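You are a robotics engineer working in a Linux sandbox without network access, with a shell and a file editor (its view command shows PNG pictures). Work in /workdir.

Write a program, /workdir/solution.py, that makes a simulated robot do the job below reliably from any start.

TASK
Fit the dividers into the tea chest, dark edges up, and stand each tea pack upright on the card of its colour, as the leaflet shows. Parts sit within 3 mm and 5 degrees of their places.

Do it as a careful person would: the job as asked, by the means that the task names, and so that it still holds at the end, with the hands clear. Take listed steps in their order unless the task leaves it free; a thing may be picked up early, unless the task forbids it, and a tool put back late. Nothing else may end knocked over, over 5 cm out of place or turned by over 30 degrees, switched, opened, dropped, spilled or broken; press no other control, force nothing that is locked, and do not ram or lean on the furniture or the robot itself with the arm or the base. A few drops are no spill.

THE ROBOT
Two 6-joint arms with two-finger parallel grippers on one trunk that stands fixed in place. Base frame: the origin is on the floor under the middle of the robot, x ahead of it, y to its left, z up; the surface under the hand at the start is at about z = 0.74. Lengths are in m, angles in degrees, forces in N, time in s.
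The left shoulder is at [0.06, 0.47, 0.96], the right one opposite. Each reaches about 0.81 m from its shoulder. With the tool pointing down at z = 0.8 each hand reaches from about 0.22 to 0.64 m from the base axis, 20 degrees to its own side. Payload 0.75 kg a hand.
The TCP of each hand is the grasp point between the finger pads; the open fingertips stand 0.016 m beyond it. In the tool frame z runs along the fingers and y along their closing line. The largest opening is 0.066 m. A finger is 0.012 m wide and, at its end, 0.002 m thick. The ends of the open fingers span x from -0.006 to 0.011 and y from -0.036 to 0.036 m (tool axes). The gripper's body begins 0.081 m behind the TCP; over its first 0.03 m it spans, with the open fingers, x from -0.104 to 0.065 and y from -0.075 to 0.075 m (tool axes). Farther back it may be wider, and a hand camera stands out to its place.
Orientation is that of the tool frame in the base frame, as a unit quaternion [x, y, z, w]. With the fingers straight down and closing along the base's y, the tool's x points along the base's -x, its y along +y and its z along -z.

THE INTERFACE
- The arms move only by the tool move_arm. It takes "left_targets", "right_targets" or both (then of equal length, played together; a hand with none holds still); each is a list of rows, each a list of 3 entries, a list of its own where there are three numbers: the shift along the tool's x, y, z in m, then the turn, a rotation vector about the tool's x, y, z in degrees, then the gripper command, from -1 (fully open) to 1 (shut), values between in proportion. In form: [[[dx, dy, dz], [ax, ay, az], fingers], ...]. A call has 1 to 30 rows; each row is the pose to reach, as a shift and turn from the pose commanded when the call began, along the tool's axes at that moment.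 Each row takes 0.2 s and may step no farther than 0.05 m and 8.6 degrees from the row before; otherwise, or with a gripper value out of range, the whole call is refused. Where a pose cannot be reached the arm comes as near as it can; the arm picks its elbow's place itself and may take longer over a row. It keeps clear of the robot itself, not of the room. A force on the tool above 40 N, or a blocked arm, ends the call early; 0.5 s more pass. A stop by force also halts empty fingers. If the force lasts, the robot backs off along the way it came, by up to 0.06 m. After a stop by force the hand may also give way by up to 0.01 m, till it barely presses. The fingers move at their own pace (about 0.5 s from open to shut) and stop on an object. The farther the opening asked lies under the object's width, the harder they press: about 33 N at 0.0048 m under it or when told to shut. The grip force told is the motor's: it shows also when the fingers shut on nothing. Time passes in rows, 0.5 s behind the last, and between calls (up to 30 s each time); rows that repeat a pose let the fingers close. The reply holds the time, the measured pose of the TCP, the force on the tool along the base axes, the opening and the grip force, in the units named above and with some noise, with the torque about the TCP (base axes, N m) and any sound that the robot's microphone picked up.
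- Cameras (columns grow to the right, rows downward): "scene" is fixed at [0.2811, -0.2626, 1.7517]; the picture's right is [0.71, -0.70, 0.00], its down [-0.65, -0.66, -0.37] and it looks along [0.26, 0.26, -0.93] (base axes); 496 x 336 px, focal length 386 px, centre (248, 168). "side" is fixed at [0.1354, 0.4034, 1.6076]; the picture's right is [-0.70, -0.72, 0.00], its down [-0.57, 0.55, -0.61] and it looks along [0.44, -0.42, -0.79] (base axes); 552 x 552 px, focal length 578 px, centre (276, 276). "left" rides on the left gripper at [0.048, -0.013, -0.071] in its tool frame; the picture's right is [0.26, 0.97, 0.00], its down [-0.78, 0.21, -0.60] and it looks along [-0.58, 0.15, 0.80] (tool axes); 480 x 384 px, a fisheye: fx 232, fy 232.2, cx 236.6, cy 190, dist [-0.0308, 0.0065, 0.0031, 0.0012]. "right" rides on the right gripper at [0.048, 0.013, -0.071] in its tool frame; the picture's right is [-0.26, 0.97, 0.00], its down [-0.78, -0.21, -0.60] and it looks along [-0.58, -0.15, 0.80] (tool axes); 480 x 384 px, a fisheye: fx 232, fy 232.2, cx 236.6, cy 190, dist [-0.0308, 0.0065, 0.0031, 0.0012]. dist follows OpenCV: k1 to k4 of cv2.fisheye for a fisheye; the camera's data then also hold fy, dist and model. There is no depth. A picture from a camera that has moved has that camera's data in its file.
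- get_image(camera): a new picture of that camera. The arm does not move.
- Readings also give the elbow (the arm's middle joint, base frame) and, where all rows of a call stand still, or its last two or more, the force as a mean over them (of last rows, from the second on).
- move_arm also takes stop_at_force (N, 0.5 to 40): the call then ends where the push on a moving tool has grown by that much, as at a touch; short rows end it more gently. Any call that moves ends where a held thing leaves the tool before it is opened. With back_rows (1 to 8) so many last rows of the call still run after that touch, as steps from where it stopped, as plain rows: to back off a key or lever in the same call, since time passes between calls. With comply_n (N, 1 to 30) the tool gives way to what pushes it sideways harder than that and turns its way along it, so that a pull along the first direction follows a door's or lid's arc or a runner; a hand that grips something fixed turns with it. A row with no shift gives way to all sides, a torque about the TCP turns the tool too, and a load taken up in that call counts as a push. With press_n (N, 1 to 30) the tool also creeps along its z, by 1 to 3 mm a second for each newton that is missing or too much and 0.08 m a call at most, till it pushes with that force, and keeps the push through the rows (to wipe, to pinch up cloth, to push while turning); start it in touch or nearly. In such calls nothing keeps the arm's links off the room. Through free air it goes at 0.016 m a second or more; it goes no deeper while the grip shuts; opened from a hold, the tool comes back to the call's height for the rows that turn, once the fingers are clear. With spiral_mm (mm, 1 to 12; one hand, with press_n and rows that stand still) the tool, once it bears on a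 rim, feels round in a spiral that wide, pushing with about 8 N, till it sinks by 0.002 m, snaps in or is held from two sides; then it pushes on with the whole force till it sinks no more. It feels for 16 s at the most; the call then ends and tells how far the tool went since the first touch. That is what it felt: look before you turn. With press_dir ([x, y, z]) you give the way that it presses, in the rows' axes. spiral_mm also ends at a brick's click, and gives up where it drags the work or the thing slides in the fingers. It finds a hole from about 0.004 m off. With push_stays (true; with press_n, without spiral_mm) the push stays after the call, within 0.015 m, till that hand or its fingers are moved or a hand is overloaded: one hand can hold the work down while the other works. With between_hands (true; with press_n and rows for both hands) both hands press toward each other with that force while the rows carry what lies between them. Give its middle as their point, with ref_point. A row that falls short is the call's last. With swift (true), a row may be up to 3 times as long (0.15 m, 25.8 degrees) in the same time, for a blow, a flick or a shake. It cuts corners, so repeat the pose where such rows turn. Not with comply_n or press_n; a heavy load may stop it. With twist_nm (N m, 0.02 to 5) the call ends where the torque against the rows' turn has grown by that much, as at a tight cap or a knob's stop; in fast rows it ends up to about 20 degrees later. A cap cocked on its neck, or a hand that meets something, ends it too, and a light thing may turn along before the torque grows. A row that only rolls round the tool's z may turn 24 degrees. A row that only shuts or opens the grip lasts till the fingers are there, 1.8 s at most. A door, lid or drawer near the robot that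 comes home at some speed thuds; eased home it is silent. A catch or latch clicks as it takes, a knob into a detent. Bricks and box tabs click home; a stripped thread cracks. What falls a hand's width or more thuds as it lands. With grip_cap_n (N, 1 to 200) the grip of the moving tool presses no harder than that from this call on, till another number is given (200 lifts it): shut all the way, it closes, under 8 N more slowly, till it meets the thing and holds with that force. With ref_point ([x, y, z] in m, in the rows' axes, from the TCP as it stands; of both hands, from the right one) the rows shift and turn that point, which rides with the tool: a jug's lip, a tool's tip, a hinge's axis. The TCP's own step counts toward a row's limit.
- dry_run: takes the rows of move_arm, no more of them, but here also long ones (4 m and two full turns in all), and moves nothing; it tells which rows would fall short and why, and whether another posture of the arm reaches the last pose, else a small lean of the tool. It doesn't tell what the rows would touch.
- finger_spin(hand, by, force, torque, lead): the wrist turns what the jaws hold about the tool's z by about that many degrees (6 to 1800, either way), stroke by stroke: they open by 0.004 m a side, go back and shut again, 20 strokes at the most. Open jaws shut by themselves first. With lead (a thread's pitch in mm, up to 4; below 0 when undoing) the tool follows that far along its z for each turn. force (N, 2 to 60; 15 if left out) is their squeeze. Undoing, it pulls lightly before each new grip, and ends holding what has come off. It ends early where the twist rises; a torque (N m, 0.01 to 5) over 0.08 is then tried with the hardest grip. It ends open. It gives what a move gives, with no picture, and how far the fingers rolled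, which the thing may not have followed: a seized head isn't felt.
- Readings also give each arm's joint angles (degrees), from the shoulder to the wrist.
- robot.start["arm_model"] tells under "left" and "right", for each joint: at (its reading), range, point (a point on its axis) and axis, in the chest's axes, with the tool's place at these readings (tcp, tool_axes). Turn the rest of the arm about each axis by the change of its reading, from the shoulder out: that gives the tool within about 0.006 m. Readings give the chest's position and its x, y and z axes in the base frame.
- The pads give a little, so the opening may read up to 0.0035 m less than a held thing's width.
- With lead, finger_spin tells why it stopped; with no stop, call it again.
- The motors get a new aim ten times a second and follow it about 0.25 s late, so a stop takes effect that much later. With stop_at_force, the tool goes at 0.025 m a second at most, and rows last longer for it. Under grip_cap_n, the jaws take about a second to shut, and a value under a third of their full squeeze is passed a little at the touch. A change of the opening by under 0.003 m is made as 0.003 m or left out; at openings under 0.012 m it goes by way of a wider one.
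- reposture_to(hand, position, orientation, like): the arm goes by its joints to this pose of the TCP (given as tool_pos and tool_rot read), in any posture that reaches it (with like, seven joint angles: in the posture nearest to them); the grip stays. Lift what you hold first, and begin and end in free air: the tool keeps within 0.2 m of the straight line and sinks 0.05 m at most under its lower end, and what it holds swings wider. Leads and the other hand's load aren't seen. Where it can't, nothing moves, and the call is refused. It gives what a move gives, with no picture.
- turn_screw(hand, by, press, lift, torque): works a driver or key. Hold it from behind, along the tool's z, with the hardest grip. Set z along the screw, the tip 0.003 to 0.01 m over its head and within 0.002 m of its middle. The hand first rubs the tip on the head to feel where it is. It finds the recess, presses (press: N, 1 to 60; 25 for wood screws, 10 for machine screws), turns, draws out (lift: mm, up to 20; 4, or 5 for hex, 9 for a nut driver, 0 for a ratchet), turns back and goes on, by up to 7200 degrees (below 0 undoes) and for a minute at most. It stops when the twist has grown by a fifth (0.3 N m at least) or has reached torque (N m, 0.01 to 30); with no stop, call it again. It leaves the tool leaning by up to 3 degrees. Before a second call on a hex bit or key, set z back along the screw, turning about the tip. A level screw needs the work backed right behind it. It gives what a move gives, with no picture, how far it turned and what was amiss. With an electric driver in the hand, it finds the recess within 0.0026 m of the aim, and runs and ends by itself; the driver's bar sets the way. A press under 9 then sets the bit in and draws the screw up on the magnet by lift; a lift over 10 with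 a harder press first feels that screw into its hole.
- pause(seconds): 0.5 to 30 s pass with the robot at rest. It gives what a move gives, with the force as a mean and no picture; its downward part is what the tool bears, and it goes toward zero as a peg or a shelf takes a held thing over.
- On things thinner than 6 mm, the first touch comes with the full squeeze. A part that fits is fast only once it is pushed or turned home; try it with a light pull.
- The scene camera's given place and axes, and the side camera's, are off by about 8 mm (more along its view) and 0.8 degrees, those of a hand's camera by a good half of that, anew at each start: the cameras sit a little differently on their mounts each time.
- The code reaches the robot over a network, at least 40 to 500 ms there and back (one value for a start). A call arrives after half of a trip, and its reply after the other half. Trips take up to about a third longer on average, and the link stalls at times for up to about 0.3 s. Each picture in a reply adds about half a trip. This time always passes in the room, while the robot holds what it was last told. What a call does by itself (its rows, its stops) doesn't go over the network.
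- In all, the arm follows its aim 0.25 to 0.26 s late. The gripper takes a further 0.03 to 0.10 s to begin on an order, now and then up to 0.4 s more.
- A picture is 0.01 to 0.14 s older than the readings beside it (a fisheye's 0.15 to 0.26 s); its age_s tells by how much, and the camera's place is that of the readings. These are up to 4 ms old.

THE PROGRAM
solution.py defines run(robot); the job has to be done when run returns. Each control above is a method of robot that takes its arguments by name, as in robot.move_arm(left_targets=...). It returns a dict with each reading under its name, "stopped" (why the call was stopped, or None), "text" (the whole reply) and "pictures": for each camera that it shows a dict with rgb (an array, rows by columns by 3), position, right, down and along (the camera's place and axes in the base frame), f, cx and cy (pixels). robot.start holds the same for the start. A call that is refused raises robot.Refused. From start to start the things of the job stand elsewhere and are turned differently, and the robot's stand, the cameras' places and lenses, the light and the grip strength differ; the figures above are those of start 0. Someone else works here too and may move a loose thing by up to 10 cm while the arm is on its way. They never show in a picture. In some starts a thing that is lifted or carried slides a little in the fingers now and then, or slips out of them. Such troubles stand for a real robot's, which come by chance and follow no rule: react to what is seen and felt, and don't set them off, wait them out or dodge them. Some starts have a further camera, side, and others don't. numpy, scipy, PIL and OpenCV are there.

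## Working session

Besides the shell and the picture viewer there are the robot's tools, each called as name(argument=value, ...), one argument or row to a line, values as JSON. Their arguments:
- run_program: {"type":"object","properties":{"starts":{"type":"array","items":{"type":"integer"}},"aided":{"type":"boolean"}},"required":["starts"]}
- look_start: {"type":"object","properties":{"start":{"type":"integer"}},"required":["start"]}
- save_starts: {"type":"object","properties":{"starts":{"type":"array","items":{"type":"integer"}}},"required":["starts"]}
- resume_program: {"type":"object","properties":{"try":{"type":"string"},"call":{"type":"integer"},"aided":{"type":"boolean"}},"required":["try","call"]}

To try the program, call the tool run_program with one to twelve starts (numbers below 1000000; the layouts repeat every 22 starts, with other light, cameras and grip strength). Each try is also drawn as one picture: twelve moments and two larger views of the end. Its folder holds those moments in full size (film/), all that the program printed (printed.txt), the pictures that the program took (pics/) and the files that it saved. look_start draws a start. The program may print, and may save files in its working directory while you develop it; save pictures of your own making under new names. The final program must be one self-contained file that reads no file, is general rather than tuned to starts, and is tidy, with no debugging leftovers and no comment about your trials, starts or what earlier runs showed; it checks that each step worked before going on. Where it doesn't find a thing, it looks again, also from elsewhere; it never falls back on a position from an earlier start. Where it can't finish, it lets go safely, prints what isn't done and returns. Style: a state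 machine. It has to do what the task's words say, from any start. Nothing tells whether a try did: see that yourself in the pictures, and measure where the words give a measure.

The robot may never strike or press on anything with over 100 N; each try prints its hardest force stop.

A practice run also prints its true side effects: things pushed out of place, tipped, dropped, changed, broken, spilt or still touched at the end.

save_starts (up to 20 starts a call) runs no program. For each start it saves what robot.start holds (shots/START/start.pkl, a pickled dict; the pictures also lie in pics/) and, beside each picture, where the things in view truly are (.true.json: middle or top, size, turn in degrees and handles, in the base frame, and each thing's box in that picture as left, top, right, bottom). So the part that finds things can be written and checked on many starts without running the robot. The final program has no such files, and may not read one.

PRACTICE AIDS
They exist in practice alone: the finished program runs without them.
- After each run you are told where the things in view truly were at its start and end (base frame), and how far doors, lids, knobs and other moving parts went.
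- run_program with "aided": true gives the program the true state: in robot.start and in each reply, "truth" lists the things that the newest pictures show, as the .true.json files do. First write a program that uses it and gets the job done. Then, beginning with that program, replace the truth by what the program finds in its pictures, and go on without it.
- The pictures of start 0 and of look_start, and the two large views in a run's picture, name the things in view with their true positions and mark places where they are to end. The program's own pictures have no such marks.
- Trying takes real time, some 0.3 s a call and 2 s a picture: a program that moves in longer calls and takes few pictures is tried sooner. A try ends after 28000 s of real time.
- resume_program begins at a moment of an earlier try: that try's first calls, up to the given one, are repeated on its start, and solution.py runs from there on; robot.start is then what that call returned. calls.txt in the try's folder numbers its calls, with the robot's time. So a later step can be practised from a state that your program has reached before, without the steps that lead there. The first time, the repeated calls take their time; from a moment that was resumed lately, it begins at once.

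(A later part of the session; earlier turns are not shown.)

```bash
cd /workdir && cat src/90_job.py && cat tail_far.py
```

```text
# ---------------------------------------------------------------- the job

def clearance(chest, tray):
    """The gap (mm) between the chest and a tray at these poses."""
    border = carry(inverse(tray) @ chest, patch(CHEST_X + 1, CHEST_Y + 1, 0, 2))[:, :2] / MM
    beyond = abs(border) - (TRAY_X - 20, TRAY_Y - 20)
    return (np.linalg.norm(np.maximum(beyond, 0), axis=1) + np.minimum(beyond.max(1), 0)).min() - 20


class Job:
    """The state machine: each state does one step, checks it, and returns the next state."""

    TRIES = 4
    ROUND_CHEST = (-160, 20, 120, 0, 5), (-150, 180, 150, 55, 0), (-70, 70, 220, 40, 15), (-20, 120, 140, 90, 10)
    ROUND_LOST_PART = (40, 0, 190, 20, -5), (-70, -50, 180, 0, 10), (-10, 100, 180, 70, 5)

    def __init__(self, robot):
        self.robot, self.world = robot, World()
        self.left, self.right = Arm(robot, "left"), Arm(robot, "right")
        self.arm, self.part, self.sequel, self.rim = None, None, None, None
        self.homes, self.failures, self.adjustments = {}, Counter(), Counter()
        self.agenda = [self.survey, self.bring_tray, self.bring_chest, self.fit_long_divider, self.fit_short_dividers,
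                       self.return_tray, self.fit_packs, self.inspect, self.fit_packs, self.return_chest, self.finish]

    def run(self):
        state = self.agenda[0]
        while state is not None:
            try:
                state = state()
            except (Setback, self.robot.Refused) as setback:
                print(f"{state.__name__}: {setback}")
                state = self.after_setback(state)

    def step_done(self):
        self.agenda.pop(0)
        self.part = None
        return self.agenda[0]

    def after_setback(self, state):
        self.failures[state, self.part] += 1
        if state in (self.give_up, self.finish):
            return self.report
        return self.back_off if self.failures[state, self.part] < self.TRIES else self.give_up

    def use(self, arm):
        if self.arm not in (arm, None):
            lift_clear(self.arm, CLEAR + 0.06, 30.0)
            park(self.arm)
        self.arm = arm
        return arm

    def view(self, frame, x, y, z, yaw, lean):
        """Look with the hand in use from this place near the frame; y and yaw count toward that arm's side."""
        arm = self.arm
        arm.opening = FULL_OPENING
        place = offset(x, arm.sign * y, z) @ turn("z", -arm.sign * yaw) @ leaning(lean)
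        travel(arm, within_reach(arm, frame @ place))
        return arm.look()

    # ------------------------------------------------------------ getting ready

    def survey(self):
        """Find things roughly; each new attempt looks with other cameras and from other places."""
        if self.arm is None:
            park(self.left)
            park(self.right)
        self.use(None)
        attempt = self.failures[self.survey, None] + self.failures[self.calibrate, None]
        fixed = [] if attempt % 2 else ["scene", "side"][:attempt + 1]
        views = [View(self.robot.get_image(camera=camera)["pictures"][camera])
                 for camera in fixed if camera in self.robot.start["pictures"]]
        for arm, y, yaw in ((self.left, 30, 20), (self.right, 150, 0)) if attempt else ():
            self.use(arm)
            views.append(self.view(shift(np.mean(BENCH[:2]), 0, TABLE), -50, y, 420 - 20 * attempt, yaw, 0))
        self.world.survey(views)
        return self.calibrate

    def calibrate(self):
        """Measure both arms against the chest, read its cards, and look at each tray from above."""
        world, views, sightings, overviews = self.world, [], [], []
        rough = world.chest.frame
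        for arm, things in ((self.right, [*world.packs, world.tea_tray]),
                            (self.left, [world.holder, world.divider_tray])):
            travel(self.use(arm), shift(0.33, arm.sign * 0.25, 0.92) @ turn("z", -arm.sign * 60) @ DOWN)
            arm.find_mount()
            for place in self.ROUND_CHEST:
                view = self.view(world.chest.standing(), *place)
                world.locate(view, world.chest, rough=True)
                sightings.append((arm, arm.angles, inverse(arm.frame) @ world.chest.frame))
                views.append((view, world.chest.frame))
            overviews.append((arm, self.view(things[-1].standing(), -40, 0, 240, 0, 0), arm.angles - arm.bias, things))
        world.read_cards(views)
        world.chest.frame = find_biases((self.left, self.right), sightings)
        for arm, view, angles, things in overviews:
            view.place = arm.linkage.forward(angles + arm.bias)[0] @ arm.mount
            for thing in things:
                thing.frame = shift(*(world.chest.frame - rough)[:2, 3]) @ thing.frame
            for thing in things:
                with suppress(Setback):
                    world.locate(view, thing)
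                thing.frame = thing.standing()
        return self.step_done()

    def slide(self, thing, hold, width, goal):
        grasp(self.world, self.arm, thing, hold, width, width + 21, 200, (75, 28))
        drag(self.world, self.arm, thing, goal)
        if gap(thing.standing(), goal)[0] > 0.03:
            raise Setback(f"the {thing.name} did not slide all the way")

    def bring_tray(self):
        """Draw the dividers' tray closer if the long divider is out of reach."""
        world, holder, long = self.world, self.world.holder, self.world.dividers[0]
        tool = offset(z=70) @ long.frame @ long.hold(5)
        pull = (within_reach(self.left, tool) - tool)[:2, 3]
        world.divider_tray.ride(holder)
        if pull.any():
            self.rim = (world.divider_tray.local @ offset(2 - TRAY_X, 0, TRAY_FLOOR + 1)
                        @ turn("y", -8) @ turn("z", -90) @ leaning(0))
            self.homes.setdefault(holder, holder.standing())
            self.use(self.left)
            self.slide(holder, self.rim, 4.0, shift(*(pull + 0.02 * unit(pull))) @ holder.standing())
        return self.step_done()

    def bring_chest(self):
        """Draw the chest to where both hands reach all of it."""
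        world, chest = self.world, self.world.chest

        def merit(frame):
            slack = min(self.left.linkage.slack(frame @ offset(-PITCH / 2, -PITCH, 40) @ leaning(20)),
                        self.right.linkage.slack(frame @ offset(ROW, 1.5 * PITCH, 140) @ leaning(25)))
            return slack + min(0, *(clearance(frame, tray.frame) - 15 for tray in (world.tea_tray, world.divider_tray)))

        self.homes.setdefault(chest, chest.standing())
        goal = max((shift(WORK_X, y, TABLE) @ turn("z", 3) for y in np.arange(-0.08, 0.08, 0.005)), key=merit)
        arm = self.use(self.left if chest.frame[1, 3] > 0 else self.right)
        wall = (offset((WALL + LINING) / 2 - CHEST_X, arm.sign * 13, CHEST_TOP - 18)
                @ turn("y", -8) @ turn("z", -90 * arm.sign))
        hold = max((wall @ leaning(lean) for lean in (5, 15, 25, 35)),
                   key=lambda hold: ease(arm, chest.frame @ hold, goal @ hold))
        self.slide(chest, hold, WALL + LINING, goal)
        return self.step_done()

    # ------------------------------------------------------------ the parts

    def next_of(self, parts):
        """Go on with the next of these parts; one that lies away from the chest waits till its neighbours are gone."""
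        def waits(part):
            return part.lying() and gap(part.frame, self.world.chest.frame)[0] > 0.17

        self.part = min((part for part in parts if not part.checked), key=waits, default=None)
        if self.part is None:
            return self.step_done()
        if self.part.carrier is self.world.chest:
            return self.check_part
        if self.part.lying():
            return self.pick_fallen_divider if self.part in self.world.dividers else self.pick_fallen_pack
        return self.pick_part

    def fit_long_divider(self):
        return self.next_of(self.world.dividers[:1])

    def fit_short_dividers(self):
        return self.next_of(self.world.dividers[1:])

    def fit_packs(self):
        return self.next_of(self.world.packs)

    def pick_part(self):
        self.sequel = self.fit_part
        pick(self.world, self.use(self.left if self.part in self.world.dividers else self.right), self.part)
        return self.sequel

    def pick_fallen_divider(self):
        self.sequel = self.change_hands
        pick_flat(self.world, self.use(self.left), self.part, self.failures[self.pick_fallen_divider, self.part])
        return self.sequel

    def change_hands(self):
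        hand_over(self.world, self.left, self.right, self.part)
        self.arm, self.sequel = self.right, self.fit_part
        return self.sequel

    def pick_fallen_pack(self):
        self.sequel = self.stand_pack_up
        pick_toppled(self.world, self.use(self.right), self.part, self.failures[self.pick_fallen_pack, self.part])
        return self.sequel

    def stand_pack_up(self):
        set_aside(self.world, self.arm, self.part)
        if self.part.lying():
            raise Setback(f"the {self.part.name} needs another hold to be stood up")
        return self.pick_part

    def fit_part(self):
        fitting = (DividerFitting if self.part in self.world.dividers else PackFitting)(self.world, self.arm, self.part)
        fitting.run()
        fitting.let_go()
        return self.check_part

    def check_part(self):
        part, arm = self.part, self.arm
        arm.opening = FULL_OPENING
        hover(self.world, arm, part, easiest_hold(arm, part, part.frame), 55)
        if part.error() > (part.TOLERANCE if self.adjustments[part] < 3 else 3.0):
            return self.adjust_part
        part.checked = True
        if part in self.world.dividers:
            part.local = part.seat
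        return self.agenda[0]

    def adjust_part(self):
        """Take a part that is in the chest by its top, and centre it or push it home."""
        world, arm, part = self.world, self.arm, self.part
        self.adjustments[part] += 1
        self.sequel = self.fit_part
        if self.adjustments[part] > 6:
            raise Setback(f"the {part.name} stays {part.error():.1f} mm off")
        fitting = (DividerFitting if part in world.dividers else PackFitting)(world, arm, part)
        fitting.take_again()
        fitting.finish()
        fitting.let_go()
        return self.check_part

    def inspect(self):
        """Have the packs checked once more, as one may have been nudged while its neighbour went in."""
        for pack in self.world.packs:
            pack.checked = False
        return self.step_done()

    # ------------------------------------------------------------ setbacks

    def holding(self):
        return self.part is not None and self.part.carrier is self.arm and self.arm.width > self.part.WIDTH - 5

    def back_off(self):
        """Get the hand clear, and pick the job up where it stands."""
        arm, part = self.arm, self.part
        if arm is None:
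            return self.agenda[0]
        arm.relax()
        if self.holding():
            lift_clear(arm, TABLE + (part.size[2] + 85) * MM)
            return self.sequel
        if part is not None and part.carrier is arm:
            part.ride(None)
        arm.grip(max(arm.opening, arm.width + 8))
        lift_clear(arm)
        return self.agenda[0] if part is None else self.seek_part

    def seek_part(self):
        """Look for the part from three sides; each new attempt looks from another height and farther around."""
        attempt = self.failures[self.seek_part, self.part]
        spot = shift(*self.part.frame[:2, 3], TABLE + (0.0, -0.05, 0.04, 0.1)[attempt])
        views = [self.view(spot, *place) for place in self.ROUND_LOST_PART]
        self.world.seek(views, self.part, 0.1 + 0.06 * attempt)
        return self.agenda[0]

    def give_up(self):
        """Put down what is held and go on to tidying up."""
        arm, held, self.part = self.arm, self.holding() and self.part, None
        self.agenda = [step for step in self.agenda[1:] if step in (self.return_tray, self.return_chest, self.finish)]
        if held:
            beside = (self.world.chest.standing() @ offset(15 - CHEST_X, arm.sign * 2 * CHEST_Y)
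                      @ turn("z", -90 * arm.sign))
            with suppress(Setback):
                put_down(arm, held, held.origin if ease(arm, held.origin @ inverse(held.local)) > 0 else beside)
        if arm is not None:
            arm.grip(max(arm.opening, arm.width + 8))
            lift_clear(arm)
        return self.agenda[0]

    # ------------------------------------------------------------ tidying up

    def return_tray(self):
        holder = self.world.holder
        if holder in self.homes:
            self.use(self.left)
            self.slide(holder, self.rim, 4.0, self.homes[holder])
            del self.homes[holder]
        return self.step_done()

    def return_chest(self):
        chest = self.world.chest
        for _ in range(3 if chest in self.homes else 0):
            home = self.homes[chest]
            self.use(self.left if home[1, 3] > -0.01 else self.right)
            self.world.locate(self.view(chest.standing(), -CHEST_X - 20, 0, 140, 0, 15), chest)
            if gap(chest.standing(), home)[0] < 0.025:
                del self.homes[chest]
                break
            push(self.arm, chest, home)
        return self.step_done()

    def finish(self):
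        self.use(None)
        return self.report

    def report(self):
        for part in self.world.dividers + self.world.packs:
            if not part.checked:
                print(f"Not done: the {part.name} is not in its place.")
        for thing in self.homes:
            print(f"Not done: the {thing.name} is not back where it stood.")


def run(robot):
    Job(robot).run()


def run(robot):
    job = Job(robot); w = job.world
    rng = np.random.default_rng(int(abs(robot.start["right_tool_pos"][0]) * 1e4))
    job.agenda = [job.survey, job.bring_chest, job.fit_packs, job.finish]
    real = PackFitting.run; done = set()

    def fake(F):
        pack, arm = F.part, F.arm
        if len(done) >= 2 and all(p.checked for p in done):
            raise KeyboardInterrupt
        if pack in done or len(done) >= 2:
            return real(F)
        done.add(pack); pack.TIPPED = Pack.TIPPED[5:]
        axis, angle = ("y", 55) if len(done) == 1 else ("x", 35)
        for _ in range(200000):
            spot = shift(rng.uniform(0.3, 0.6), rng.uniform(-0.45, -0.03), TABLE + 0.062) @ turn("z", rng.uniform(-180, 180))
            put = spot @ turn(axis, angle * rng.choice([-1, 1])) @ inverse(pack.middle) @ inverse(pack.local)
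            if (put @ pack.local)[:2, 2] @ (0.8, 0.6) > 0.25 and ease(arm, put, offset(z=120) @ put, put @ offset(z=-50)) > 4 and w.room(pack, put, 66) > 8 and np.min(w.surroundings(pack, spot).distance(patch(48, 48, -35))) > 0:
                break
        travel(arm, put, 0.93)
        pack.ride(None)
        arm.grip(FULL_OPENING); arm.move(arm.frame @ offset(z=-50), pace=10.0)
        raise Setback("toppled " + axis)
    PackFitting.run = fake
    global set_aside
    aside = set_aside
    def set_aside(w, arm, pack):
        aside(w, arm, pack); pack.TIPPED = Pack.TIPPED
    job.next_of = lambda parts, f=job.next_of: f([p for p in parts if not p.checked][:1])
    Pack.TOLERANCE = 9; job.report = lambda: print('GAVE UP')
    try:
        job.run()
    except KeyboardInterrupt:
        print("both recovered", [(t["name"], t["tilt"]) for t in robot.get_image(camera="scene")["truth"] if t["name"].split()[0] in [p.colour for p in done]])
```

```bash
cd /workdir && cat src/10_geometry.py src/30_parts.py src/40_arm.py
```

```text
"""Fit the dividers into the tea chest and stand each tea pack on the card of its colour.

A fixed camera finds the things roughly; the hand cameras then fit their outlines closely. The chest is
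drawn into reach, the left hand fits the dividers, the right hand the packs, and the chest is pushed back.
The state machine that does this is Job, at the end of the file.

Poses are 4 x 4 matrices in m. The sizes of things, the finger openings and small distances are in mm.
"""

from collections import Counter
from contextlib import suppress
from copy import deepcopy
from itertools import product

import cv2
import numpy as np
from scipy.ndimage import grey_dilation
from scipy.optimize import least_squares, linear_sum_assignment
from scipy.spatial.transform import Rotation

MM = 0.001


# ---------------------------------------------------------------- geometry

def pose(rotation=np.eye(3), position=(0, 0, 0)):
    frame = np.eye(4)
    frame[:3, :3], frame[:3, 3] = rotation, position
    return frame


def shift(x=0.0, y=0.0, z=0.0):
    return pose(position=(x, y, z))


def offset(x=0.0, y=0.0, z=0.0):
    """A shift given in mm."""
    return shift(x * MM, y * MM, z * MM)


def turn(axis, degrees):
    return pose(Rotation.from_euler(axis, degrees, degrees=True).as_matrix())


def inverse(frame):
    return pose(frame[:3, :3].T, -frame[:3, :3].T @ frame[:3, 3])


def carry(frame, points):
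    return np.asarray(points, float) @ frame[:3, :3].T + frame[:3, 3]


def from_vector(vector):
    """A frame from a shift (m) and a rotation vector (rad)."""
    return pose(Rotation.from_rotvec(vector[3:]).as_matrix(), vector[:3])


def to_vector(frame):
    return np.r_[frame[:3, 3], Rotation.from_matrix(frame[:3, :3]).as_rotvec()]


def orthonormal(columns):
    left, _, right = np.linalg.svd(np.array(columns, float).T)
    return left @ right


def unit(vectors):
    return vectors / (np.linalg.norm(vectors, axis=-1, keepdims=True) + 1e-12)


def heading(frame):
    return np.degrees(np.arctan2(frame[1, 0], frame[0, 0]))


def wrapped(degrees, period=360.0):
    return (degrees + period / 2) % period - period / 2


def gap(first, second):
    """Distance (m) and angle (degrees) between two frames."""
    vector = to_vector(inverse(first) @ second)
    return np.linalg.norm(vector[:3]), np.degrees(np.linalg.norm(vector[3:]))


def blend(first, second, share):
    return first @ from_vector(share * to_vector(inverse(first) @ second))


def doubt(millimetres, degrees, frame=np.eye(4)):
    """Covariance of a pose that is unsure by so much along and about the axes of frame."""
    sigma = np.r_[np.broadcast_to(millimetres, 3) * MM, np.radians(np.broadcast_to(degrees, 3))]
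    rotation = frame[:3, :3]
    lever = np.cross(frame[:3, 3], rotation.T).T
    adjoint = np.block([[rotation, lever], [np.zeros((3, 3)), rotation]])
    return adjoint @ np.diag(sigma ** 2) @ adjoint.T


# ---------------------------------------------------------------- the parts (mm)

CHEST_X, CHEST_Y, CHEST_TOP = 86.0, 104.0, 59.2
WALL, LINING, LINING_TOP, FLOOR, FEET = 8.0, 3.8, 57.2, 11.0, 5.0
SLOT, PITCH, ROW = 9.4, 48.0, 39.0
CARD_X, CARD_Y = 28.2, 16.2
LONG, SHORT, THICKNESS, DIVIDER_TOP, NOTCH = 191.0, 155.0, 8.0, 46.0, 9.0
PACK = np.array([64.5, 34.5, 82.0])
HOLDER_X, HOLDER_Y, HOLDER_FLOOR, HOLDER_TOP, RAIL = 109.7, 59.8, 6.0, 17.8, 11.6
HOLDER_SLOTS = (-90.0, -30.0, 30.0, 90.0)
TRAY_X, TRAY_Y, TRAY_FLOOR, TRAY_TOP = 167.5, 135.0, 4.0, 12.0
COMPARTMENTS = [(x, k * PITCH) for x in (ROW, -ROW) for k in (1.5, 0.5, -0.5, -1.5)]
COLOURS = [*HUES, "white", "black"]

FINGER_PARTS = (
    [(8.3, 0, 16), (-1.5, 0, 15), (8.3, 1.5, 16), (17, 4, -27), (17, 20.5, -27), (-17, 4, -27), (-17, 20.5, -27)],
    [(17, 4, -27), (-17, 4, -27), (19, 36, -30), (-18, 36, -30), (23, 42, -42), (-23, 42, -42),
     (25, 34, -62), (-30, 34, -62), (25, 6, -62), (-30, 6, -62)])


def hand_points(opening):
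    """Points on the outside of the fingers and of the gripper's body, in the tool frame."""
    finger = [(x, y, 16 - up) for up in range(0, 43, 6)
              for x in (8.3 + 0.2 * up, 3.5, -1.2 - 0.37 * up) for y in (0, 1.4 + 0.44 * up)] + FINGER_PARTS[1]
    finger = np.add(finger, (0, opening / 2, 0))
    body = list(product(np.linspace(-104, 65, 7), np.linspace(-75, 75, 7), (-81, -120, -160, -200)))
    return np.vstack([finger, finger * (1, -1, 1), body, *product((35, 65), (-30, 0, 30), [-64])]) * MM


def finger_shape(opening):
    shape = Shape()
    for sign in (-1, 1):
        def corner(x, y, z):
            return x, sign * (opening / 2 + y), z
        shape.line(corner(7.0, -0.05, 14.8), corner(-0.7, -0.1, 14.7), (0, sign, -1), "finger", 1.5)
        shape.line(corner(-1.19, -0.1, 14.72), corner(-22.68, 5.96, -44.0), (0.2, sign, 0), "finger", 3.0)
        shape.line(corner(8.27, 1.34, 16.0), corner(16.67, 19.89, -26.0), (-1, 0, 0), "finger", 3.0)
    return shape


def fixtures_shape():
    """The bench and the robot's own body, in the base frame."""
    shape = Shape()
    shape.box((0, -1000, 0), (1000, 1000, TABLE / MM))
    shape.box((-180, -1000, 0), (180, 1000, 835))
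    return shape


def chest_shape(eye=None):
    shape = Shape()
    shape.box((-CHEST_X, -CHEST_Y, FEET), (CHEST_X, CHEST_Y, FLOOR))
    for angle in (0, 90, 180, 270):
        deep, wide, slots = (CHEST_Y, CHEST_X, [0]) if angle % 180 else (CHEST_X, CHEST_Y, [-PITCH, 0, PITCH])
        side, face = Shape(), deep - WALL - LINING
        side.box((deep - WALL, -wide, FEET), (deep, wide, CHEST_TOP))
        contour = FEET if eye is not None and carry(turn("z", -angle), eye)[0] > deep * MM else CHEST_TOP
        side.line((deep, WALL - wide, contour), (deep, wide - WALL, contour), (-1, 0, 0), "dark")
        ends = [WALL + LINING - wide, *(y + s * SLOT / 2 for y in slots for s in (-1, 1)), wide - WALL - LINING]
        for start, end in zip(ends[::2], ends[1::2]):
            side.box((face, start, 0), (deep - WALL, end, LINING_TOP))
            side.rectangle(face, deep - WALL, start, end, LINING_TOP, "light", "xX")
        for y in slots:
            for sign in (-1, 1):
                edge = y + sign * SLOT / 2
                side.line((face, edge, FLOOR), (face, edge, LINING_TOP), (0, sign, 0), "light", 6.0)
                side.line((face, edge, LINING_TOP), (deep - WALL, edge, LINING_TOP), (0, sign, 0), "light")
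        shape.add(side, turn("z", angle))
    for x, y in COMPARTMENTS:
        shape.rectangle(x - CARD_X, x + CARD_X, y - CARD_Y, y + CARD_Y, FLOOR + 0.3, "card", spacing=6.0)
    return shape


def divider_shape(length, eye=None):
    """A divider standing dark edge up: the long one notched on top, a short one underneath."""
    shape, half, side = Shape(), length / 2, THICKNESS / 2
    notches = (-PITCH, 0, PITCH) if length == LONG else (0,)
    ends = [-half, *(x + s * NOTCH / 2 for x in notches for s in (-1, 1)), half]
    heights = (0, DIVIDER_TOP / 2) if length == LONG else (DIVIDER_TOP / 2, DIVIDER_TOP)
    far = eye is not None and np.hypot(eye[1], eye[2] - DIVIDER_TOP * MM) > 75 * MM
    shape.box((-half, -side, heights[0]), (half, side, heights[1]))
    for start, end in zip(ends[::2], ends[1::2]):
        shape.box((start, -side, 0), (end, side, DIVIDER_TOP))
        strip = start + 1, end - 1, 1 - side, side - 1, DIVIDER_TOP + 0.2
        shape.rectangle(*strip, "far strip" if far else "strip", "yY", 2.5)
        shape.rectangle(*strip, "far strip" if far else "strip end", "xX", 0.4)
    if eye is not None:
        near = np.copysign(side, eye[1])
        if abs(eye[1]) > (side + 4) * MM:
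            shape.line((-half, near, 0), (half, near, 0), (0, 0, 1), "wood")
            for sign in (-1, 1):
                y = -near if sign * eye[0] > half * MM else near
                shape.line((sign * half, y, 0), (sign * half, y, DIVIDER_TOP), (-sign, -np.sign(y), 0), "wood")
        if abs(eye[1]) > eye[2]:
            shape.line((-half, near, DIVIDER_TOP), (half, near, DIVIDER_TOP), (0, 0, -1), "wood")
            for x, sign in product(notches, (-1, 1)):
                start, end = ((x + sign * NOTCH / 2, near, DIVIDER_TOP - z) for z in heights)
                shape.line(start, end, (sign, 0, 0), "light", 1.5)
    return shape


def holder_shape(eye=None):
    shape = Shape()
    shape.box((-HOLDER_X, -HOLDER_Y, 0), (HOLDER_X, HOLDER_Y, HOLDER_FLOOR))
    shape.rectangle(-HOLDER_X, HOLDER_X, RAIL - HOLDER_Y, HOLDER_Y - RAIL, HOLDER_FLOOR, "light", "xX", 3.0)
    ends = [-HOLDER_X, *(x + s * RAIL / 2 for x in HOLDER_SLOTS for s in (-1, 1)), HOLDER_X]
    for sign in (-1, 1):
        for start, end in zip(ends[::2], ends[1::2]):
            inner, outer = sign * (HOLDER_Y - RAIL), sign * HOLDER_Y
            shape.box((start, inner, 0), (end, outer, HOLDER_TOP))
            shape.rectangle(start, end, inner, outer, HOLDER_TOP, "light", spacing=3.0)
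    return shape


def tray_shape(eye=None):
    shape = Shape()
    shape.box((-TRAY_X, -TRAY_Y, 0), (TRAY_X, TRAY_Y, TRAY_FLOOR))
    for sign in (-1, 1):
        shape.box((sign * TRAY_X, -TRAY_Y, 0), (sign * (TRAY_X - 4), TRAY_Y, TRAY_TOP - 1))
        shape.box((-TRAY_X, sign * TRAY_Y, 0), (TRAY_X, sign * (TRAY_Y - 4), TRAY_TOP - 1))
    shape.rectangle(-TRAY_X, TRAY_X, 25 - TRAY_Y, TRAY_Y - 25, TRAY_TOP - 1, "tray", "xX")
    shape.rectangle(25 - TRAY_X, TRAY_X - 25, -TRAY_Y, TRAY_Y, TRAY_TOP - 1, "tray", "yY")
    return shape


def pack_shape(colour, eye=None):
    shape = Shape()
    shape.box(PACK * (-0.5, -0.5, 0), PACK * (0.5, 0.5, 1), eye, colour, colour + " crease", 2.5)
    return shape


def patch(half_x, half_y, z, band=None, at=(0, 0)):
    """Points that fill a level rectangle, or only a band along its border."""
    points = grid((-half_x, half_x, -half_y, half_y), z, 2.0).reshape(-1, 3)
    if band:
        points = points[(abs(points[:, 0]) > half_x - band) | (abs(points[:, 1]) > half_y - band)]
    return (points + (*at, 0)) * MM


def chest_layers():
    return [("brown", 0.8, patch(CHEST_X, CHEST_Y, CHEST_TOP, 12)),
            ("brown", -0.8, patch(CHEST_X + 14, CHEST_Y + 14, CHEST_TOP, 12)),
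            ("wood", 1.0, patch(CHEST_X - WALL, CHEST_Y - WALL, LINING_TOP - 12, 8)),
            ("cool", 1.0, patch(CHEST_X - 16, CHEST_Y - 16, FLOOR)),
            ("table", -0.5, patch(CHEST_X, CHEST_Y, FLOOR))]


def holder_layers():
    return [("wood", 0.5, patch(HOLDER_X, HOLDER_Y, HOLDER_TOP)),
            ("wood", 0.5, patch(HOLDER_X, HOLDER_Y, HOLDER_TOP, 12)),
            ("wood", -0.8, patch(HOLDER_X + 24, HOLDER_Y + 24, HOLDER_TOP, 20))]


def tray_layers():
    return [("table", -1.0, patch(TRAY_X, TRAY_Y, TRAY_TOP, 24)),
            ("brown", 0.5, patch(TRAY_X, TRAY_Y, TRAY_TOP, 24)),
            ("table", 0.5, patch(TRAY_X + 20, TRAY_Y + 20, TRAY_TOP, 18))]


def box_layers(colour, size):
    half_x, half_y, height = size * (0.5, 0.5, 1)
    body = 0.0 if colour == "white" else 0.3
    return [(colour, 1 - body, patch(half_x, half_y, height, 8)),
            (colour, body, patch(half_x, half_y, 0.3 * height)),
            (colour, -0.8, patch(half_x + 10, half_y + 10, height, 8))]


# ---------------------------------------------------------------- the arms

FULL_OPENING = 66.0
FINGERTIPS = offset(3.5, 0, 16)
FINGER_WAIST = np.array([12.0, 0.0, -2.0]) * MM
DOWN = turn("y", 180)
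JOINTS = [0, 1, 3, 4, 5, 6]


class Setback(Exception):
    """A step did not work out; the state machine decides how to go on."""


def leaning(degrees):
    """The tool with its fingertips at the origin, pointing down, its wrist tipped toward the camera's side (-x)."""
    return turn("y", -degrees) @ DOWN @ inverse(FINGERTIPS)


class Linkage:
    """Forward and inverse kinematics of one arm."""

    TIGHTEST_ELBOW, STRAIGHTEST_WRIST = 155.0, 11.0

    def __init__(self, start, side):
        model, base = start["arm_model"][side], np.array(start["chest position"])
        self.zero = np.array(model["at"])[JOINTS]
        self.limits = np.array(model["range"], float)[JOINTS]
        self.limits[2, 1], self.limits[4, 0] = self.TIGHTEST_ELBOW, self.STRAIGHTEST_WRIST
        self.points = np.array(model["point"])[JOINTS] + base
        self.axes = unit(np.array(model["axis"])[JOINTS])
        self.tool = pose(orthonormal(model["tool_axes"]), model["tcp"] + base)
        self.shoulder, self.wrist = self.points[1], carry(inverse(self.tool), self.points[4])
        self.span = np.linalg.norm(self.points[[1, 4]] - self.points[2], axis=1).sum()

    def forward(self, angles):
        frame, points, axes = np.eye(4), [], []
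        rotations = Rotation.from_rotvec(self.axes * (angles - self.zero)[:, None], degrees=True).as_matrix()
        for point, axis, rotation in zip(self.points, self.axes, rotations):
            points.append(carry(frame, point))
            axes.append(frame[:3, :3] @ axis)
            frame = frame @ pose(rotation, point - rotation @ point)
        frame = frame @ self.tool
        return frame, np.radians(np.hstack([np.cross(axes, frame[:3, 3] - points), axes])).T

    def solve(self, target, angles):
        for _ in range(25):
            frame, jacobian = self.forward(angles)
            error = np.r_[target[:3, 3] - frame[:3, 3], to_vector(target @ inverse(frame))[3:]]
            if abs(error).max() < 1e-6:
                break
            step = np.linalg.solve(jacobian.T @ jacobian + 1e-9 * np.eye(6), jacobian.T @ error)
            angles = angles + step * min(1.0, 25.0 / abs(step).max())
        return angles

    def slack(self, target):
        """The degrees that the joints have to spare at a pose; below zero it is out of reach."""
        spare = 250 * (0.99 - np.linalg.norm(carry(target, self.wrist) - self.shoulder) / self.span)
        if spare < 0:
            return spare - 20
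        angles = self.solve(target, self.zero)
        return min(spare, *(angles - self.limits[:, 0]), *(self.limits[:, 1] - angles))


class Arm:
    """One arm with its gripper and camera; frame is the pose of its tool.

    The joints read off by a bias, which is found from pictures. Each joint also trails its command
    by a lag that depends on the way it last turned; the lags are learnt from the readings.
    """

    BIAS = 1.2, 0.4, 0.5, 2.5, 2.5, 2.5
    LEAST_TURN = np.array([0.03, 0.05, 0.08, 0.1, 0.12, 0.15])
    LEARNING = [0.45, 0.45, 0.45, 0.15, 0.15, 0.3], [0, 0.3, 0.3, 0.1, 0.1, 0]

    def __init__(self, robot, side):
        self.robot, self.side = robot, side
        self.sign = 1 if side == "left" else -1
        self.linkage = Linkage(robot.start, side)
        self.bias = np.zeros(6)
        self.lag = np.array([[0.2, 1.7, 0.9, 0.07, 0.03, 0.2], [-0.25, 0.25, 0.15, -0.07, -0.03, -0.2]])
        self.note(robot.start)
        self.command, self.opening = self.frame, FULL_OPENING
        self.told_mount = inverse(self.frame) @ View.told_place(robot.start["pictures"][side])
        self.mount, self.balance = self.told_mount, None

    def read(self, reading, angles):
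        self.angles = self.linkage.solve(reading, angles) + self.bias
        self.frame = self.linkage.forward(self.angles)[0]

    def note(self, reply):
        rotation = Rotation.from_quat(reply[f"{self.side}_tool_rot"]).as_matrix()
        self.read(pose(rotation, reply[f"{self.side}_tool_pos"]), np.array(reply[f"{self.side}_joint angles"])[JOINTS])
        self.width = reply[f"{self.side}_width"] / MM
        self.pressing = np.linalg.norm(reply[f"{self.side}_ft_force"]) > 15

    def send(self, commands, **options):
        fingers = float(np.clip(1 - 2 * self.opening / FULL_OPENING, -1, 1))
        for first in range(0, len(commands), 30):
            batch = commands[first:first + 30]
            steps = [to_vector(inverse(self.command) @ command) for command in batch]
            rows = [[step[:3].tolist(), np.degrees(step[3:]).tolist(), fingers] for step in steps]
            reply = self.robot.move_arm(**{f"{self.side}_targets": rows}, **options)
            self.note(reply)
            self.command = batch[-1]
            if reply["stopped"] or "out of reach" in reply["text"]:
                self.command = self.linkage.forward(self.angles - self.bias)[0]
                if not reply["stopped"]:
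                    self.swing(self.linkage.forward(self.angles - self.bias - self.lag.mean(0))[0])
                raise Setback(f"the {self.side} arm stopped: {reply['stopped'] or 'out of reach'}")

    def move(self, *targets, pace=30.0, free=True):
        """Go through the targets in straight lines, at pace mm a row; free means that nothing is touched."""
        commands, start, angles, way = [self.command], self.frame, self.angles, np.zeros(6)
        for target in targets:
            if target is not self.frame and self.linkage.slack(target) < 0:
                raise Setback(f"the {self.side} arm does not reach {target[:3, 3].round(2)}")
            distance, angle = gap(start, target)
            count = int(max(distance / MM / pace, angle / min(7.0, pace / 3))) + 1
            for share in np.arange(1, count + 1) / count:
                following = self.linkage.solve(blend(start, target, share), angles)
                way = np.sign(following - angles) * (abs(following - angles) * count > self.LEAST_TURN)
                angles = following
                lag = self.lag.mean(0) + way * (self.lag[1] - self.lag[0]) / 2
                last, command = commands[-1], self.linkage.forward(angles - self.bias - lag)[0]
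                parts = int(max(np.divide(gap(last, command), (0.048, 8.3)))) + 1
                commands += [blend(last, command, part / parts) for part in range(1, parts + 1)]
            start = target
        self.send(commands[1:] + commands[-1:])
        if free and not self.pressing:
            error = np.clip(self.angles - angles, -1, 1) * abs(way)
            self.lag += error * np.where(way * np.array([[-1], [1]]) > 0, *self.LEARNING)

    def miss(self, target, point=(0, 0, 0)):
        """How far (mm) a point of the tool frame is from where the target has it; height counts less."""
        return np.linalg.norm((carry(self.frame, point) - carry(target, point)) * (1, 1, 0.5)) / MM

    def settle(self, target, tolerance=1.0, point=(0, 0, 0), pace=10.0, tries=4):
        for _ in range(tries):
            if self.miss(target, point) > tolerance:
                self.move(target, pace=pace)
            if self.pressing:
                return self.relax()

    def rise(self, millimetres, pace=15.0):
        self.move(offset(z=millimetres) @ self.frame, pace=pace)

    def relax(self):
        """Stop pushing."""
        self.move(self.frame, free=False)

    def grip(self, opening, force=None):
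        self.opening = opening
        self.send([self.command] * 2, **({"grip_cap_n": force} if force else {}))

    def swing(self, target):
        """Go to the target by the joints, which also makes the commanded pose known."""
        like = np.zeros(7)
        like[JOINTS] = self.linkage.solve(target, self.angles)
        self.note(self.robot.reposture_to(hand=self.side, position=target[:3, 3].tolist(), like=like.tolist(),
                                          orientation=Rotation.from_matrix(target[:3, :3]).as_quat().tolist()))
        self.command = target

    def picture(self):
        return self.robot.get_image(camera=self.side)["pictures"][self.side]

    def look(self):
        picture = self.picture()
        self.read(View.told_place(picture) @ inverse(self.told_mount), self.angles)
        view = View(picture, self.frame @ self.mount, self.balance)
        self.balance = view.balance
        for sign in (-1, 1):
            for part in FINGER_PARTS:
                view.cover(np.add(part, (0, self.width / 2, 0)) * (MM, sign * MM, MM), self.frame)
        return view

    def find_mount(self):
        """Find how the camera sits on the hand from the outline of the fingers."""
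        frame, covariance, quality = np.eye(4), doubt((4, 4, 8), 0.45, self.told_mount), []
        for opening in (FULL_OPENING, 35.0):
            self.grip(opening)
            view = View(self.picture(), self.told_mount, np.ones(3))
            fit = Fit(view, lambda eye: finger_shape(self.width), frame, covariance)
            frame, covariance = fit.frame, fit.covariance
            quality.append(fit.quality)
        if min(quality) < 0.6:
            raise Setback(f"the {self.side} fingers are not to be seen")
        self.mount = inverse(frame) @ self.told_mount

    def correct(self, bias):
        self.bias, self.angles = self.bias + bias, self.angles + bias
        self.frame = self.linkage.forward(self.angles)[0]


def find_biases(arms, sightings):
    """Correct the arms by sightings (arm, angles, pose in the tool frame) of one thing; returns the thing's pose."""
    def thing(values):
        return shift(*values[12:14], TABLE) @ turn("z", values[14])

    def errors(values):
        biases = dict(zip(arms, values[:12].reshape(2, 6)))
        misses = [to_vector(seen @ inverse(thing(values)) @ arm.linkage.forward(angles + biases[arm])[0])
                  for arm, angles, seen in sightings]
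        return np.r_[np.ravel(misses / np.repeat([0.7 * MM, np.radians(0.15)], 3)), values[:12] / np.tile(Arm.BIAS, 2)]

    result = least_squares(errors, np.r_[np.zeros(12), np.mean(BENCH[:2]), 0, 0])
    if abs(result.fun).max() > 10:
        raise Setback("the views of the chest do not agree")
    for arm, bias in zip(arms, result.x[:12].reshape(2, 6)):
        arm.correct(bias)
    return thing(result.x)
```

```bash
cd /workdir && cat src/50_world.py
```

```text
# ---------------------------------------------------------------- what is where

class Thing:
    """A thing and its pose. It moves along with its carrier: a hand, a tray, the holder or the chest."""

    def __init__(self, name, shape, layers=None, level=0.0):
        self.name, self.shape, self.layers = name, shape, layers
        self.level = TABLE + level * MM
        self.solid = shape(None)
        self.carrier, self.local, self.astray = None, None, False

    @property
    def frame(self):
        return self.local if self.carrier is None else self.carrier.frame @ self.local

    @frame.setter
    def frame(self, frame):
        self.local = frame if self.carrier is None else inverse(self.carrier.frame) @ frame

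    def ride(self, carrier):
        frame = self.frame
        self.carrier = carrier
        self.frame = frame

    def standing(self):
        return shift(*self.frame[:2, 3], self.level) @ turn("z", heading(self.frame))


class Part(Thing):
    """A thing that goes into the chest; seat is its place there, origin where it was picked up."""

    def __init__(self, name, shape, colour, size, seat=None):
        super().__init__(name, shape, box_layers(colour, size), TRAY_FLOOR)
        self.colour, self.size, self.middle = colour, size, offset(z=size[2] / 2)
        self.seat, self.origin, self.checked = seat, None, False

    def lying(self):
        return self.frame[2, 2] < 0.75

    def error(self):
        """How far (mm) its middle is from its place in the chest; 5 degrees count as 3 mm."""
        distance, angle = gap(self.local @ self.middle, self.seat @ self.middle)
        return max(distance / MM, 0.6 * angle)


class Divider(Part):
    WIDTH, OPENING, RELEASE, FORCE, DEPTH, LIFT, TOLERANCE = THICKNESS, 30.0, 18.0, 200, 24.0, 72.0, 2.6
    LEANS, PLAY = (5, 10, 15, 20, 25), ((1.5, 1.5, 1), (2, 0.3, 1))
    ATTITUDES = np.eye(4), turn("x", 90), turn("x", -90)

    def __init__(self, name, length, seat):
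        size = np.array([length, THICKNESS, DIVIDER_TOP])
        super().__init__(f"{name} divider", lambda eye: divider_shape(length, eye), "wood", size, seat)
        self.length = length

    def hold(self, lean, depth=DEPTH):
        return offset(-PITCH / 2, 0, DIVIDER_TOP - depth) @ leaning(lean)

    def flat_holds(self):
        """The ways to take it across its height while it lies on a face."""
        face = self.middle @ turn("x", -90 * np.sign(self.frame[2, 1]))
        for x, lean, end, spin in product((PITCH / 2, self.length / 2 - 9), (0, 25), (-1, 1), (0, 180)):
            yield face @ offset(end * x, 0, -2.5) @ turn("y", end * lean) @ turn("z", spin) @ leaning(0)


class Pack(Part):
    WIDTH, OPENING, RELEASE, FORCE, DEPTH, LIFT, TOLERANCE = PACK[1], 54.0, 39.0, 10, 25.0, 110.0, 2.0
    LEANS, PLAY = range(10, 46, 4), ((2, 2, 0.3), (0.3, 0.3, 2))
    ATTITUDES = np.eye(4), turn("x", 90), turn("y", 90)
    TIPPED = (20, 0), (30, 0), (40, 0), (40, 180), (50, 180), (0, 0), (0, 180), (-25, 0), (-25, 180)

    def __init__(self, colour):
        super().__init__(f"{colour} pack", lambda eye: pack_shape(colour, eye), colour, PACK)

    def hold(self, lean, depth=DEPTH):
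        return offset(0.5 * depth * np.tan(np.radians(lean)), 0, PACK[2] - depth) @ leaning(lean)

    def upper_face(self):
        """While it lies: the frame of its upper face, with x toward the pack's top, and that face's width."""
        beds = (self.middle @ turn("z", angle) @ turn("y", -90) for angle in range(0, 360, 90))
        bed = max(beds, key=lambda bed: (self.frame @ bed)[2, 2])
        _, width, height = PACK @ abs(bed[:3, :3])
        return bed @ offset(z=height / 2), width

    def swap_ends(self):
        self.local = self.local @ offset(z=PACK[2]) @ turn("x", 180)


class World:
    """The things of the job, and the ways to find them in pictures."""

    def __init__(self):
        self.chest = Thing("chest", chest_shape, chest_layers())
        self.holder = Thing("divider holder", holder_shape, holder_layers(), TRAY_FLOOR)
        self.divider_tray = Thing("divider tray", tray_shape, tray_layers())
        self.tea_tray = Thing("tea tray", tray_shape, tray_layers())
        self.dividers = [Divider("long", LONG, offset(z=FLOOR) @ turn("z", -90))]
        for name, y in ("middle", 0), ("right", -PITCH), ("left", PITCH):
            self.dividers.append(Divider(name, SHORT, offset(0, y, FLOOR)))
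        self.packs = [Pack(colour) for colour in COLOURS]
        self.fixtures = fixtures_shape()
        self.random = np.random.default_rng(0)

    def things(self):
        return [self.chest, self.holder, self.divider_tray, self.tea_tray, *self.dividers, *self.packs]

    def surroundings(self, thing, frame):
        """The solid of the other things near a frame, measured from that frame."""
        shape = Shape()
        for other in self.things():
            if thing not in (other, other.carrier) and gap(frame, other.frame)[0] < 0.25:
                shape.add(other.solid, inverse(frame) @ other.frame, edges=False)
        return shape

    def room(self, thing, tool, opening):
        """The gap (mm) between a hand that takes the thing and everything else."""
        obstacles = self.surroundings(thing, tool).add(self.fixtures, inverse(tool))
        return obstacles.distance(hand_points(opening)).min() / MM

    def survey(self, views):
        """Find everything roughly in pictures of the whole bench."""
        def find(thing, area, least, headings=range(-45, 45, 3)):
            finds = (search(view, thing.layers, thing.level, area, headings) for view in views)
            thing.frame, score = max(finds, key=lambda found: found[1])
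            if score < least:
                raise Setback(f"the {thing.name} was not found")
            return thing.frame[:2, 3]

        def rule_out(thing, half_x, half_y, heights):
            for view in views:
                view.cover(MM * np.array([*product((-half_x, half_x), (-half_y, half_y), heights)]), thing.frame, 1)

        find(self.divider_tray, around(find(self.holder, BENCH, 0.4), 0.07), 0.0)
        rule_out(self.holder, HOLDER_X + 5, LONG / 2 + 5, (0, HOLDER_FLOOR + DIVIDER_TOP))
        find(self.chest, BENCH, 0.85)
        rule_out(self.chest, CHEST_X + 5, CHEST_Y + 5, (0, CHEST_TOP))
        spots = [find(pack, BENCH, 0.0, range(-90, 90, 30)) for pack in self.packs if pack.colour in HUES]
        middle = find(self.tea_tray, around(np.median(spots, axis=0), 0.1), 0.0)
        for pack in sorted(self.packs, key=lambda pack: COLOURS.index(pack.colour)):
            find(pack, around(middle, 0.16), 0.3, range(-90, 90, 10))
            rule_out(pack, *PACK[:2] / 2, PACK[2:])
        for divider, x in zip(self.dividers, HOLDER_SLOTS[::-1]):
            divider.carrier, divider.local = self.holder, offset(x, 0, HOLDER_FLOOR) @ turn("z", -90)

    def fit(self, view, thing, frame, covariance, loaded=True):
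        """Fit a thing's outline; with loaded, the edges of the parts that it carries count too."""
        def outline(eye):
            shape = thing.shape(eye).add(self.surroundings(thing, frame), np.eye(4))
            for part in self.dividers + self.packs:
                if part.carrier is thing:
                    seen = part.shape(carry(inverse(part.local), eye)) if part in self.packs else part.solid
                    shape.add(seen, part.local, loaded)
            return shape

        return Fit(view, outline, frame, covariance)

    def fit_widely(self, view, thing, frame, covariance, starts):
        """The best of several fits that start from poses scattered by the covariance."""
        steps = self.random.multivariate_normal(np.zeros(6), covariance, starts)
        fits = (self.fit(view, thing, frame @ from_vector(step), covariance / 4) for step in steps)
        return max(fits, key=lambda fit: fit.quality)

    def locate(self, view, thing, rough=False):
        """Find a standing thing near its last place or, failing that, anywhere within 12 cm of it."""
        def guesses():
            yield start
            headings = heading(start) + np.arange(-90, 90, 6)
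            found, score = search(view, thing.layers, thing.level, around(start[:2, 3], 0.12), headings)
            if score > 0.2:
                yield found
            if thing in (self.chest, self.holder):
                yield from [best.frame @ offset(*step) for step in ((0, PITCH), (0, -PITCH), (PITCH, 0), (-PITCH, 0))]

        wide = doubt(12, 3) if rough else doubt((10, 10, 2), (0.6, 0.6, 8 if thing in self.packs else 3))
        start = thing.frame if rough else thing.standing()
        best = self.fit(view, thing, start, doubt(8, 1) if rough else doubt(2, (0.5, 0.5, 1)))
        for guess in guesses():
            if best.quality > 0.75:
                break
            fit = self.fit(view, thing, guess, wide)
            best = fit if fit.quality > best.quality + 0.02 else best
        if best.quality < (0.7 if rough else 0.5):
            raise Setback(f"the {thing.name} is not to be seen")
        thing.frame = best.frame

    def follow_chest(self, view):
        """Keep track of the chest while a held part hides most of it."""
        close, wide = (self.fit(view, self.chest, self.chest.frame, doubt(*play, offset(z=LINING_TOP)), loaded=False)
                       for play in (((1, 1, 0.6), (0.15, 0.15, 0.4)), (2.5, (0.3, 0.3, 0.6))))
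        fit = wide if wide.quality > close.quality + 0.08 else close
        if fit.found > 0.62 * fit.count:
            self.chest.frame = fit.frame
        elif fit.count > 50:
            self.locate(view, self.chest)

    def find(self, view, thing):
        """Find a thing again: standing free, in the chest, in the holder, or astray."""
        if thing.carrier is None and not thing.astray:
            return self.locate(view, thing)
        if thing.carrier is self.chest:
            self.follow_chest(view)
        if thing.carrier is self.holder:
            self.locate(view, self.holder)
        seated = thing.carrier in (self.chest, self.holder)
        fit = self.fit(view, thing, thing.frame, doubt(*thing.PLAY) if seated else doubt(2, 1.5, thing.middle))
        if not seated and fit.quality < 0.6:
            fit = self.fit_widely(view, thing, thing.frame, doubt(4, 3, thing.middle), 12)
        if fit.quality < 0.5:
            raise Setback(f"the {thing.name} is not where it was")
        thing.frame = fit.frame

    def landings(self, view, part, reach):
        """The poses in which a part may have come down near its last place, judged by its colour."""
        view, area = deepcopy(view), around(part.frame[:2, 3], reach)
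        if part in self.dividers:
            for thing in {self.holder, *self.dividers} - {part}:
                for frame, low, high in thing.solid.boxes:
                    view.cover(list(product(*zip(low, high))), thing.frame @ frame, 1)
        for attitude, level in product(part.ATTITUDES, (TRAY_FLOOR, TRAY_FLOOR + HOLDER_TOP, CHEST_TOP)):
            size = abs(attitude[:3, :3]) @ part.size
            found, score = search(view, box_layers(part.colour, size), TABLE + level * MM, area, range(-90, 90, 6))
            if score > 0.1:
                yield found @ offset(z=size[2] / 2) @ attitude @ inverse(part.middle)

    def seek(self, views, part, reach):
        """Find a lost part: the pose on which the views agree best, and where no other part is."""
        def agreement(frame, covariance=doubt(0.7, 0.5)):
            if self.surroundings(part, frame @ part.middle @ offset(15)).distance(np.zeros(3)) < 0.2 * part.WIDTH * MM:
                return 0.0
            return np.mean([self.fit(view, part, frame, covariance).quality for view in views])

        def refined(frame):
            covariance = doubt(5, (10, 3, 3), part.middle)
            for view in views:
                fit = self.fit(view, part, frame, covariance)
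                frame, covariance = fit.frame, 4 * fit.covariance + doubt(1, 1)
            return agreement(frame), frame

        seat = self.chest.frame @ part.seat
        guesses = [part.frame, part.origin, seat, *self.landings(views[0], part, reach)]
        found = [refined(guess) for guess in guesses if guess is not None]
        for view, rank in product(2 * views, (0, 1, 2)):
            found.sort(key=lambda entry: -entry[0])
            quality, best = found[0]
            if quality < 0.8:
                found.append(refined(self.fit_widely(view, part, found[rank][1], doubt(12, 10, part.middle), 10).frame))
        self.dev = quality  # DEV
        fell_back = part.origin is not None and np.less(gap(best, part.origin), (0.02, 10)).all()
        if agreement(seat, doubt(*part.PLAY)) > max(0.55, quality - 0.08):
            part.carrier, part.local = self.chest, part.seat
        elif quality > (0.45 if fell_back else 0.62):
            part.carrier, part.local, part.astray = None, best, True
        else:
            raise Setback(f"the {part.name} was not found")

    def locate_held(self, view, part):
        """Find how a part sits between the fingers, where it can slide and swing."""
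        swing = np.degrees(np.arctan2(-part.local[2, 0], part.local[0, 0]))
        part.local = shift(part.local[0, 3], 0, part.local[2, 3]) @ turn("y", swing)
        tips = inverse(part.local) @ FINGERTIPS
        best = self.fit(view, part, part.frame, doubt((0.7, 0.3, 0.7), (0.4, 0.7, 0.4), tips))
        if best.quality < 0.85:
            slid = max((self.fit(view, part, part.frame @ offset(x, 0, z), doubt((2.5, 0.4, 4), (0.5, 5, 0.5), tips))
                        for x, z in product((-5, 0, 5), (0, -6, -12))), key=lambda fit: fit.quality)
            best = slid if slid.quality > best.quality + 0.08 else best
        if best.quality < 0.35:
            raise Setback(f"the {part.name} is not to be seen in the hand")
        part.frame = best.frame

    def colours(self, view, solid, frame, points):
        """The colours of those points of a frame that neither the solid nor the fingers hide."""
        shape = Shape().add(solid, np.eye(4), edges=False)
        shape.points, pixels = points, view.pixels(points, frame)[None]
        shown = shape.visible(carry(inverse(frame), view.place[:3, 3])) & (view.sample(view.free, pixels)[0] > 0)
        return view.sample(view.rgb, pixels)[0, shown]

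    def lettering(self, view, pack):
        """How much the middle of a pack's top differs from its sides, or None if it is hidden."""
        solid = self.surroundings(pack, pack.frame).add(pack.solid, np.eye(4))
        bands = [self.colours(view, solid, pack.frame, patch(22, 2, PACK[2], at=(0, y))) for y in (0, -10, 10)]
        if min(map(len, bands)) < 15:
            return None
        middle, *sides = (band.mean(0) for band in bands)
        return np.linalg.norm(middle - np.mean(sides, 0)) / np.linalg.norm(middle + 10)

    def read_cards(self, views):
        """Give each pack the compartment whose card has its colour; views are (view, pose of the chest)."""
        scores = []
        for compartment in COMPARTMENTS:
            card = patch(CARD_X - 4, CARD_Y - 4, FLOOR, at=compartment)
            colours = np.vstack([self.colours(view, self.chest.solid, frame, card) for view, frame in views])
            if not len(colours):
                raise Setback("a card is not to be seen")
            scores.append([likeness([colours], pack.colour).mean() for pack in self.packs])
        self.packs = [self.packs[index] for index in linear_sum_assignment(scores, maximize=True)[1]]
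        for pack, compartment in zip(self.packs, COMPARTMENTS):
            pack.seat = offset(*compartment, FLOOR)
```

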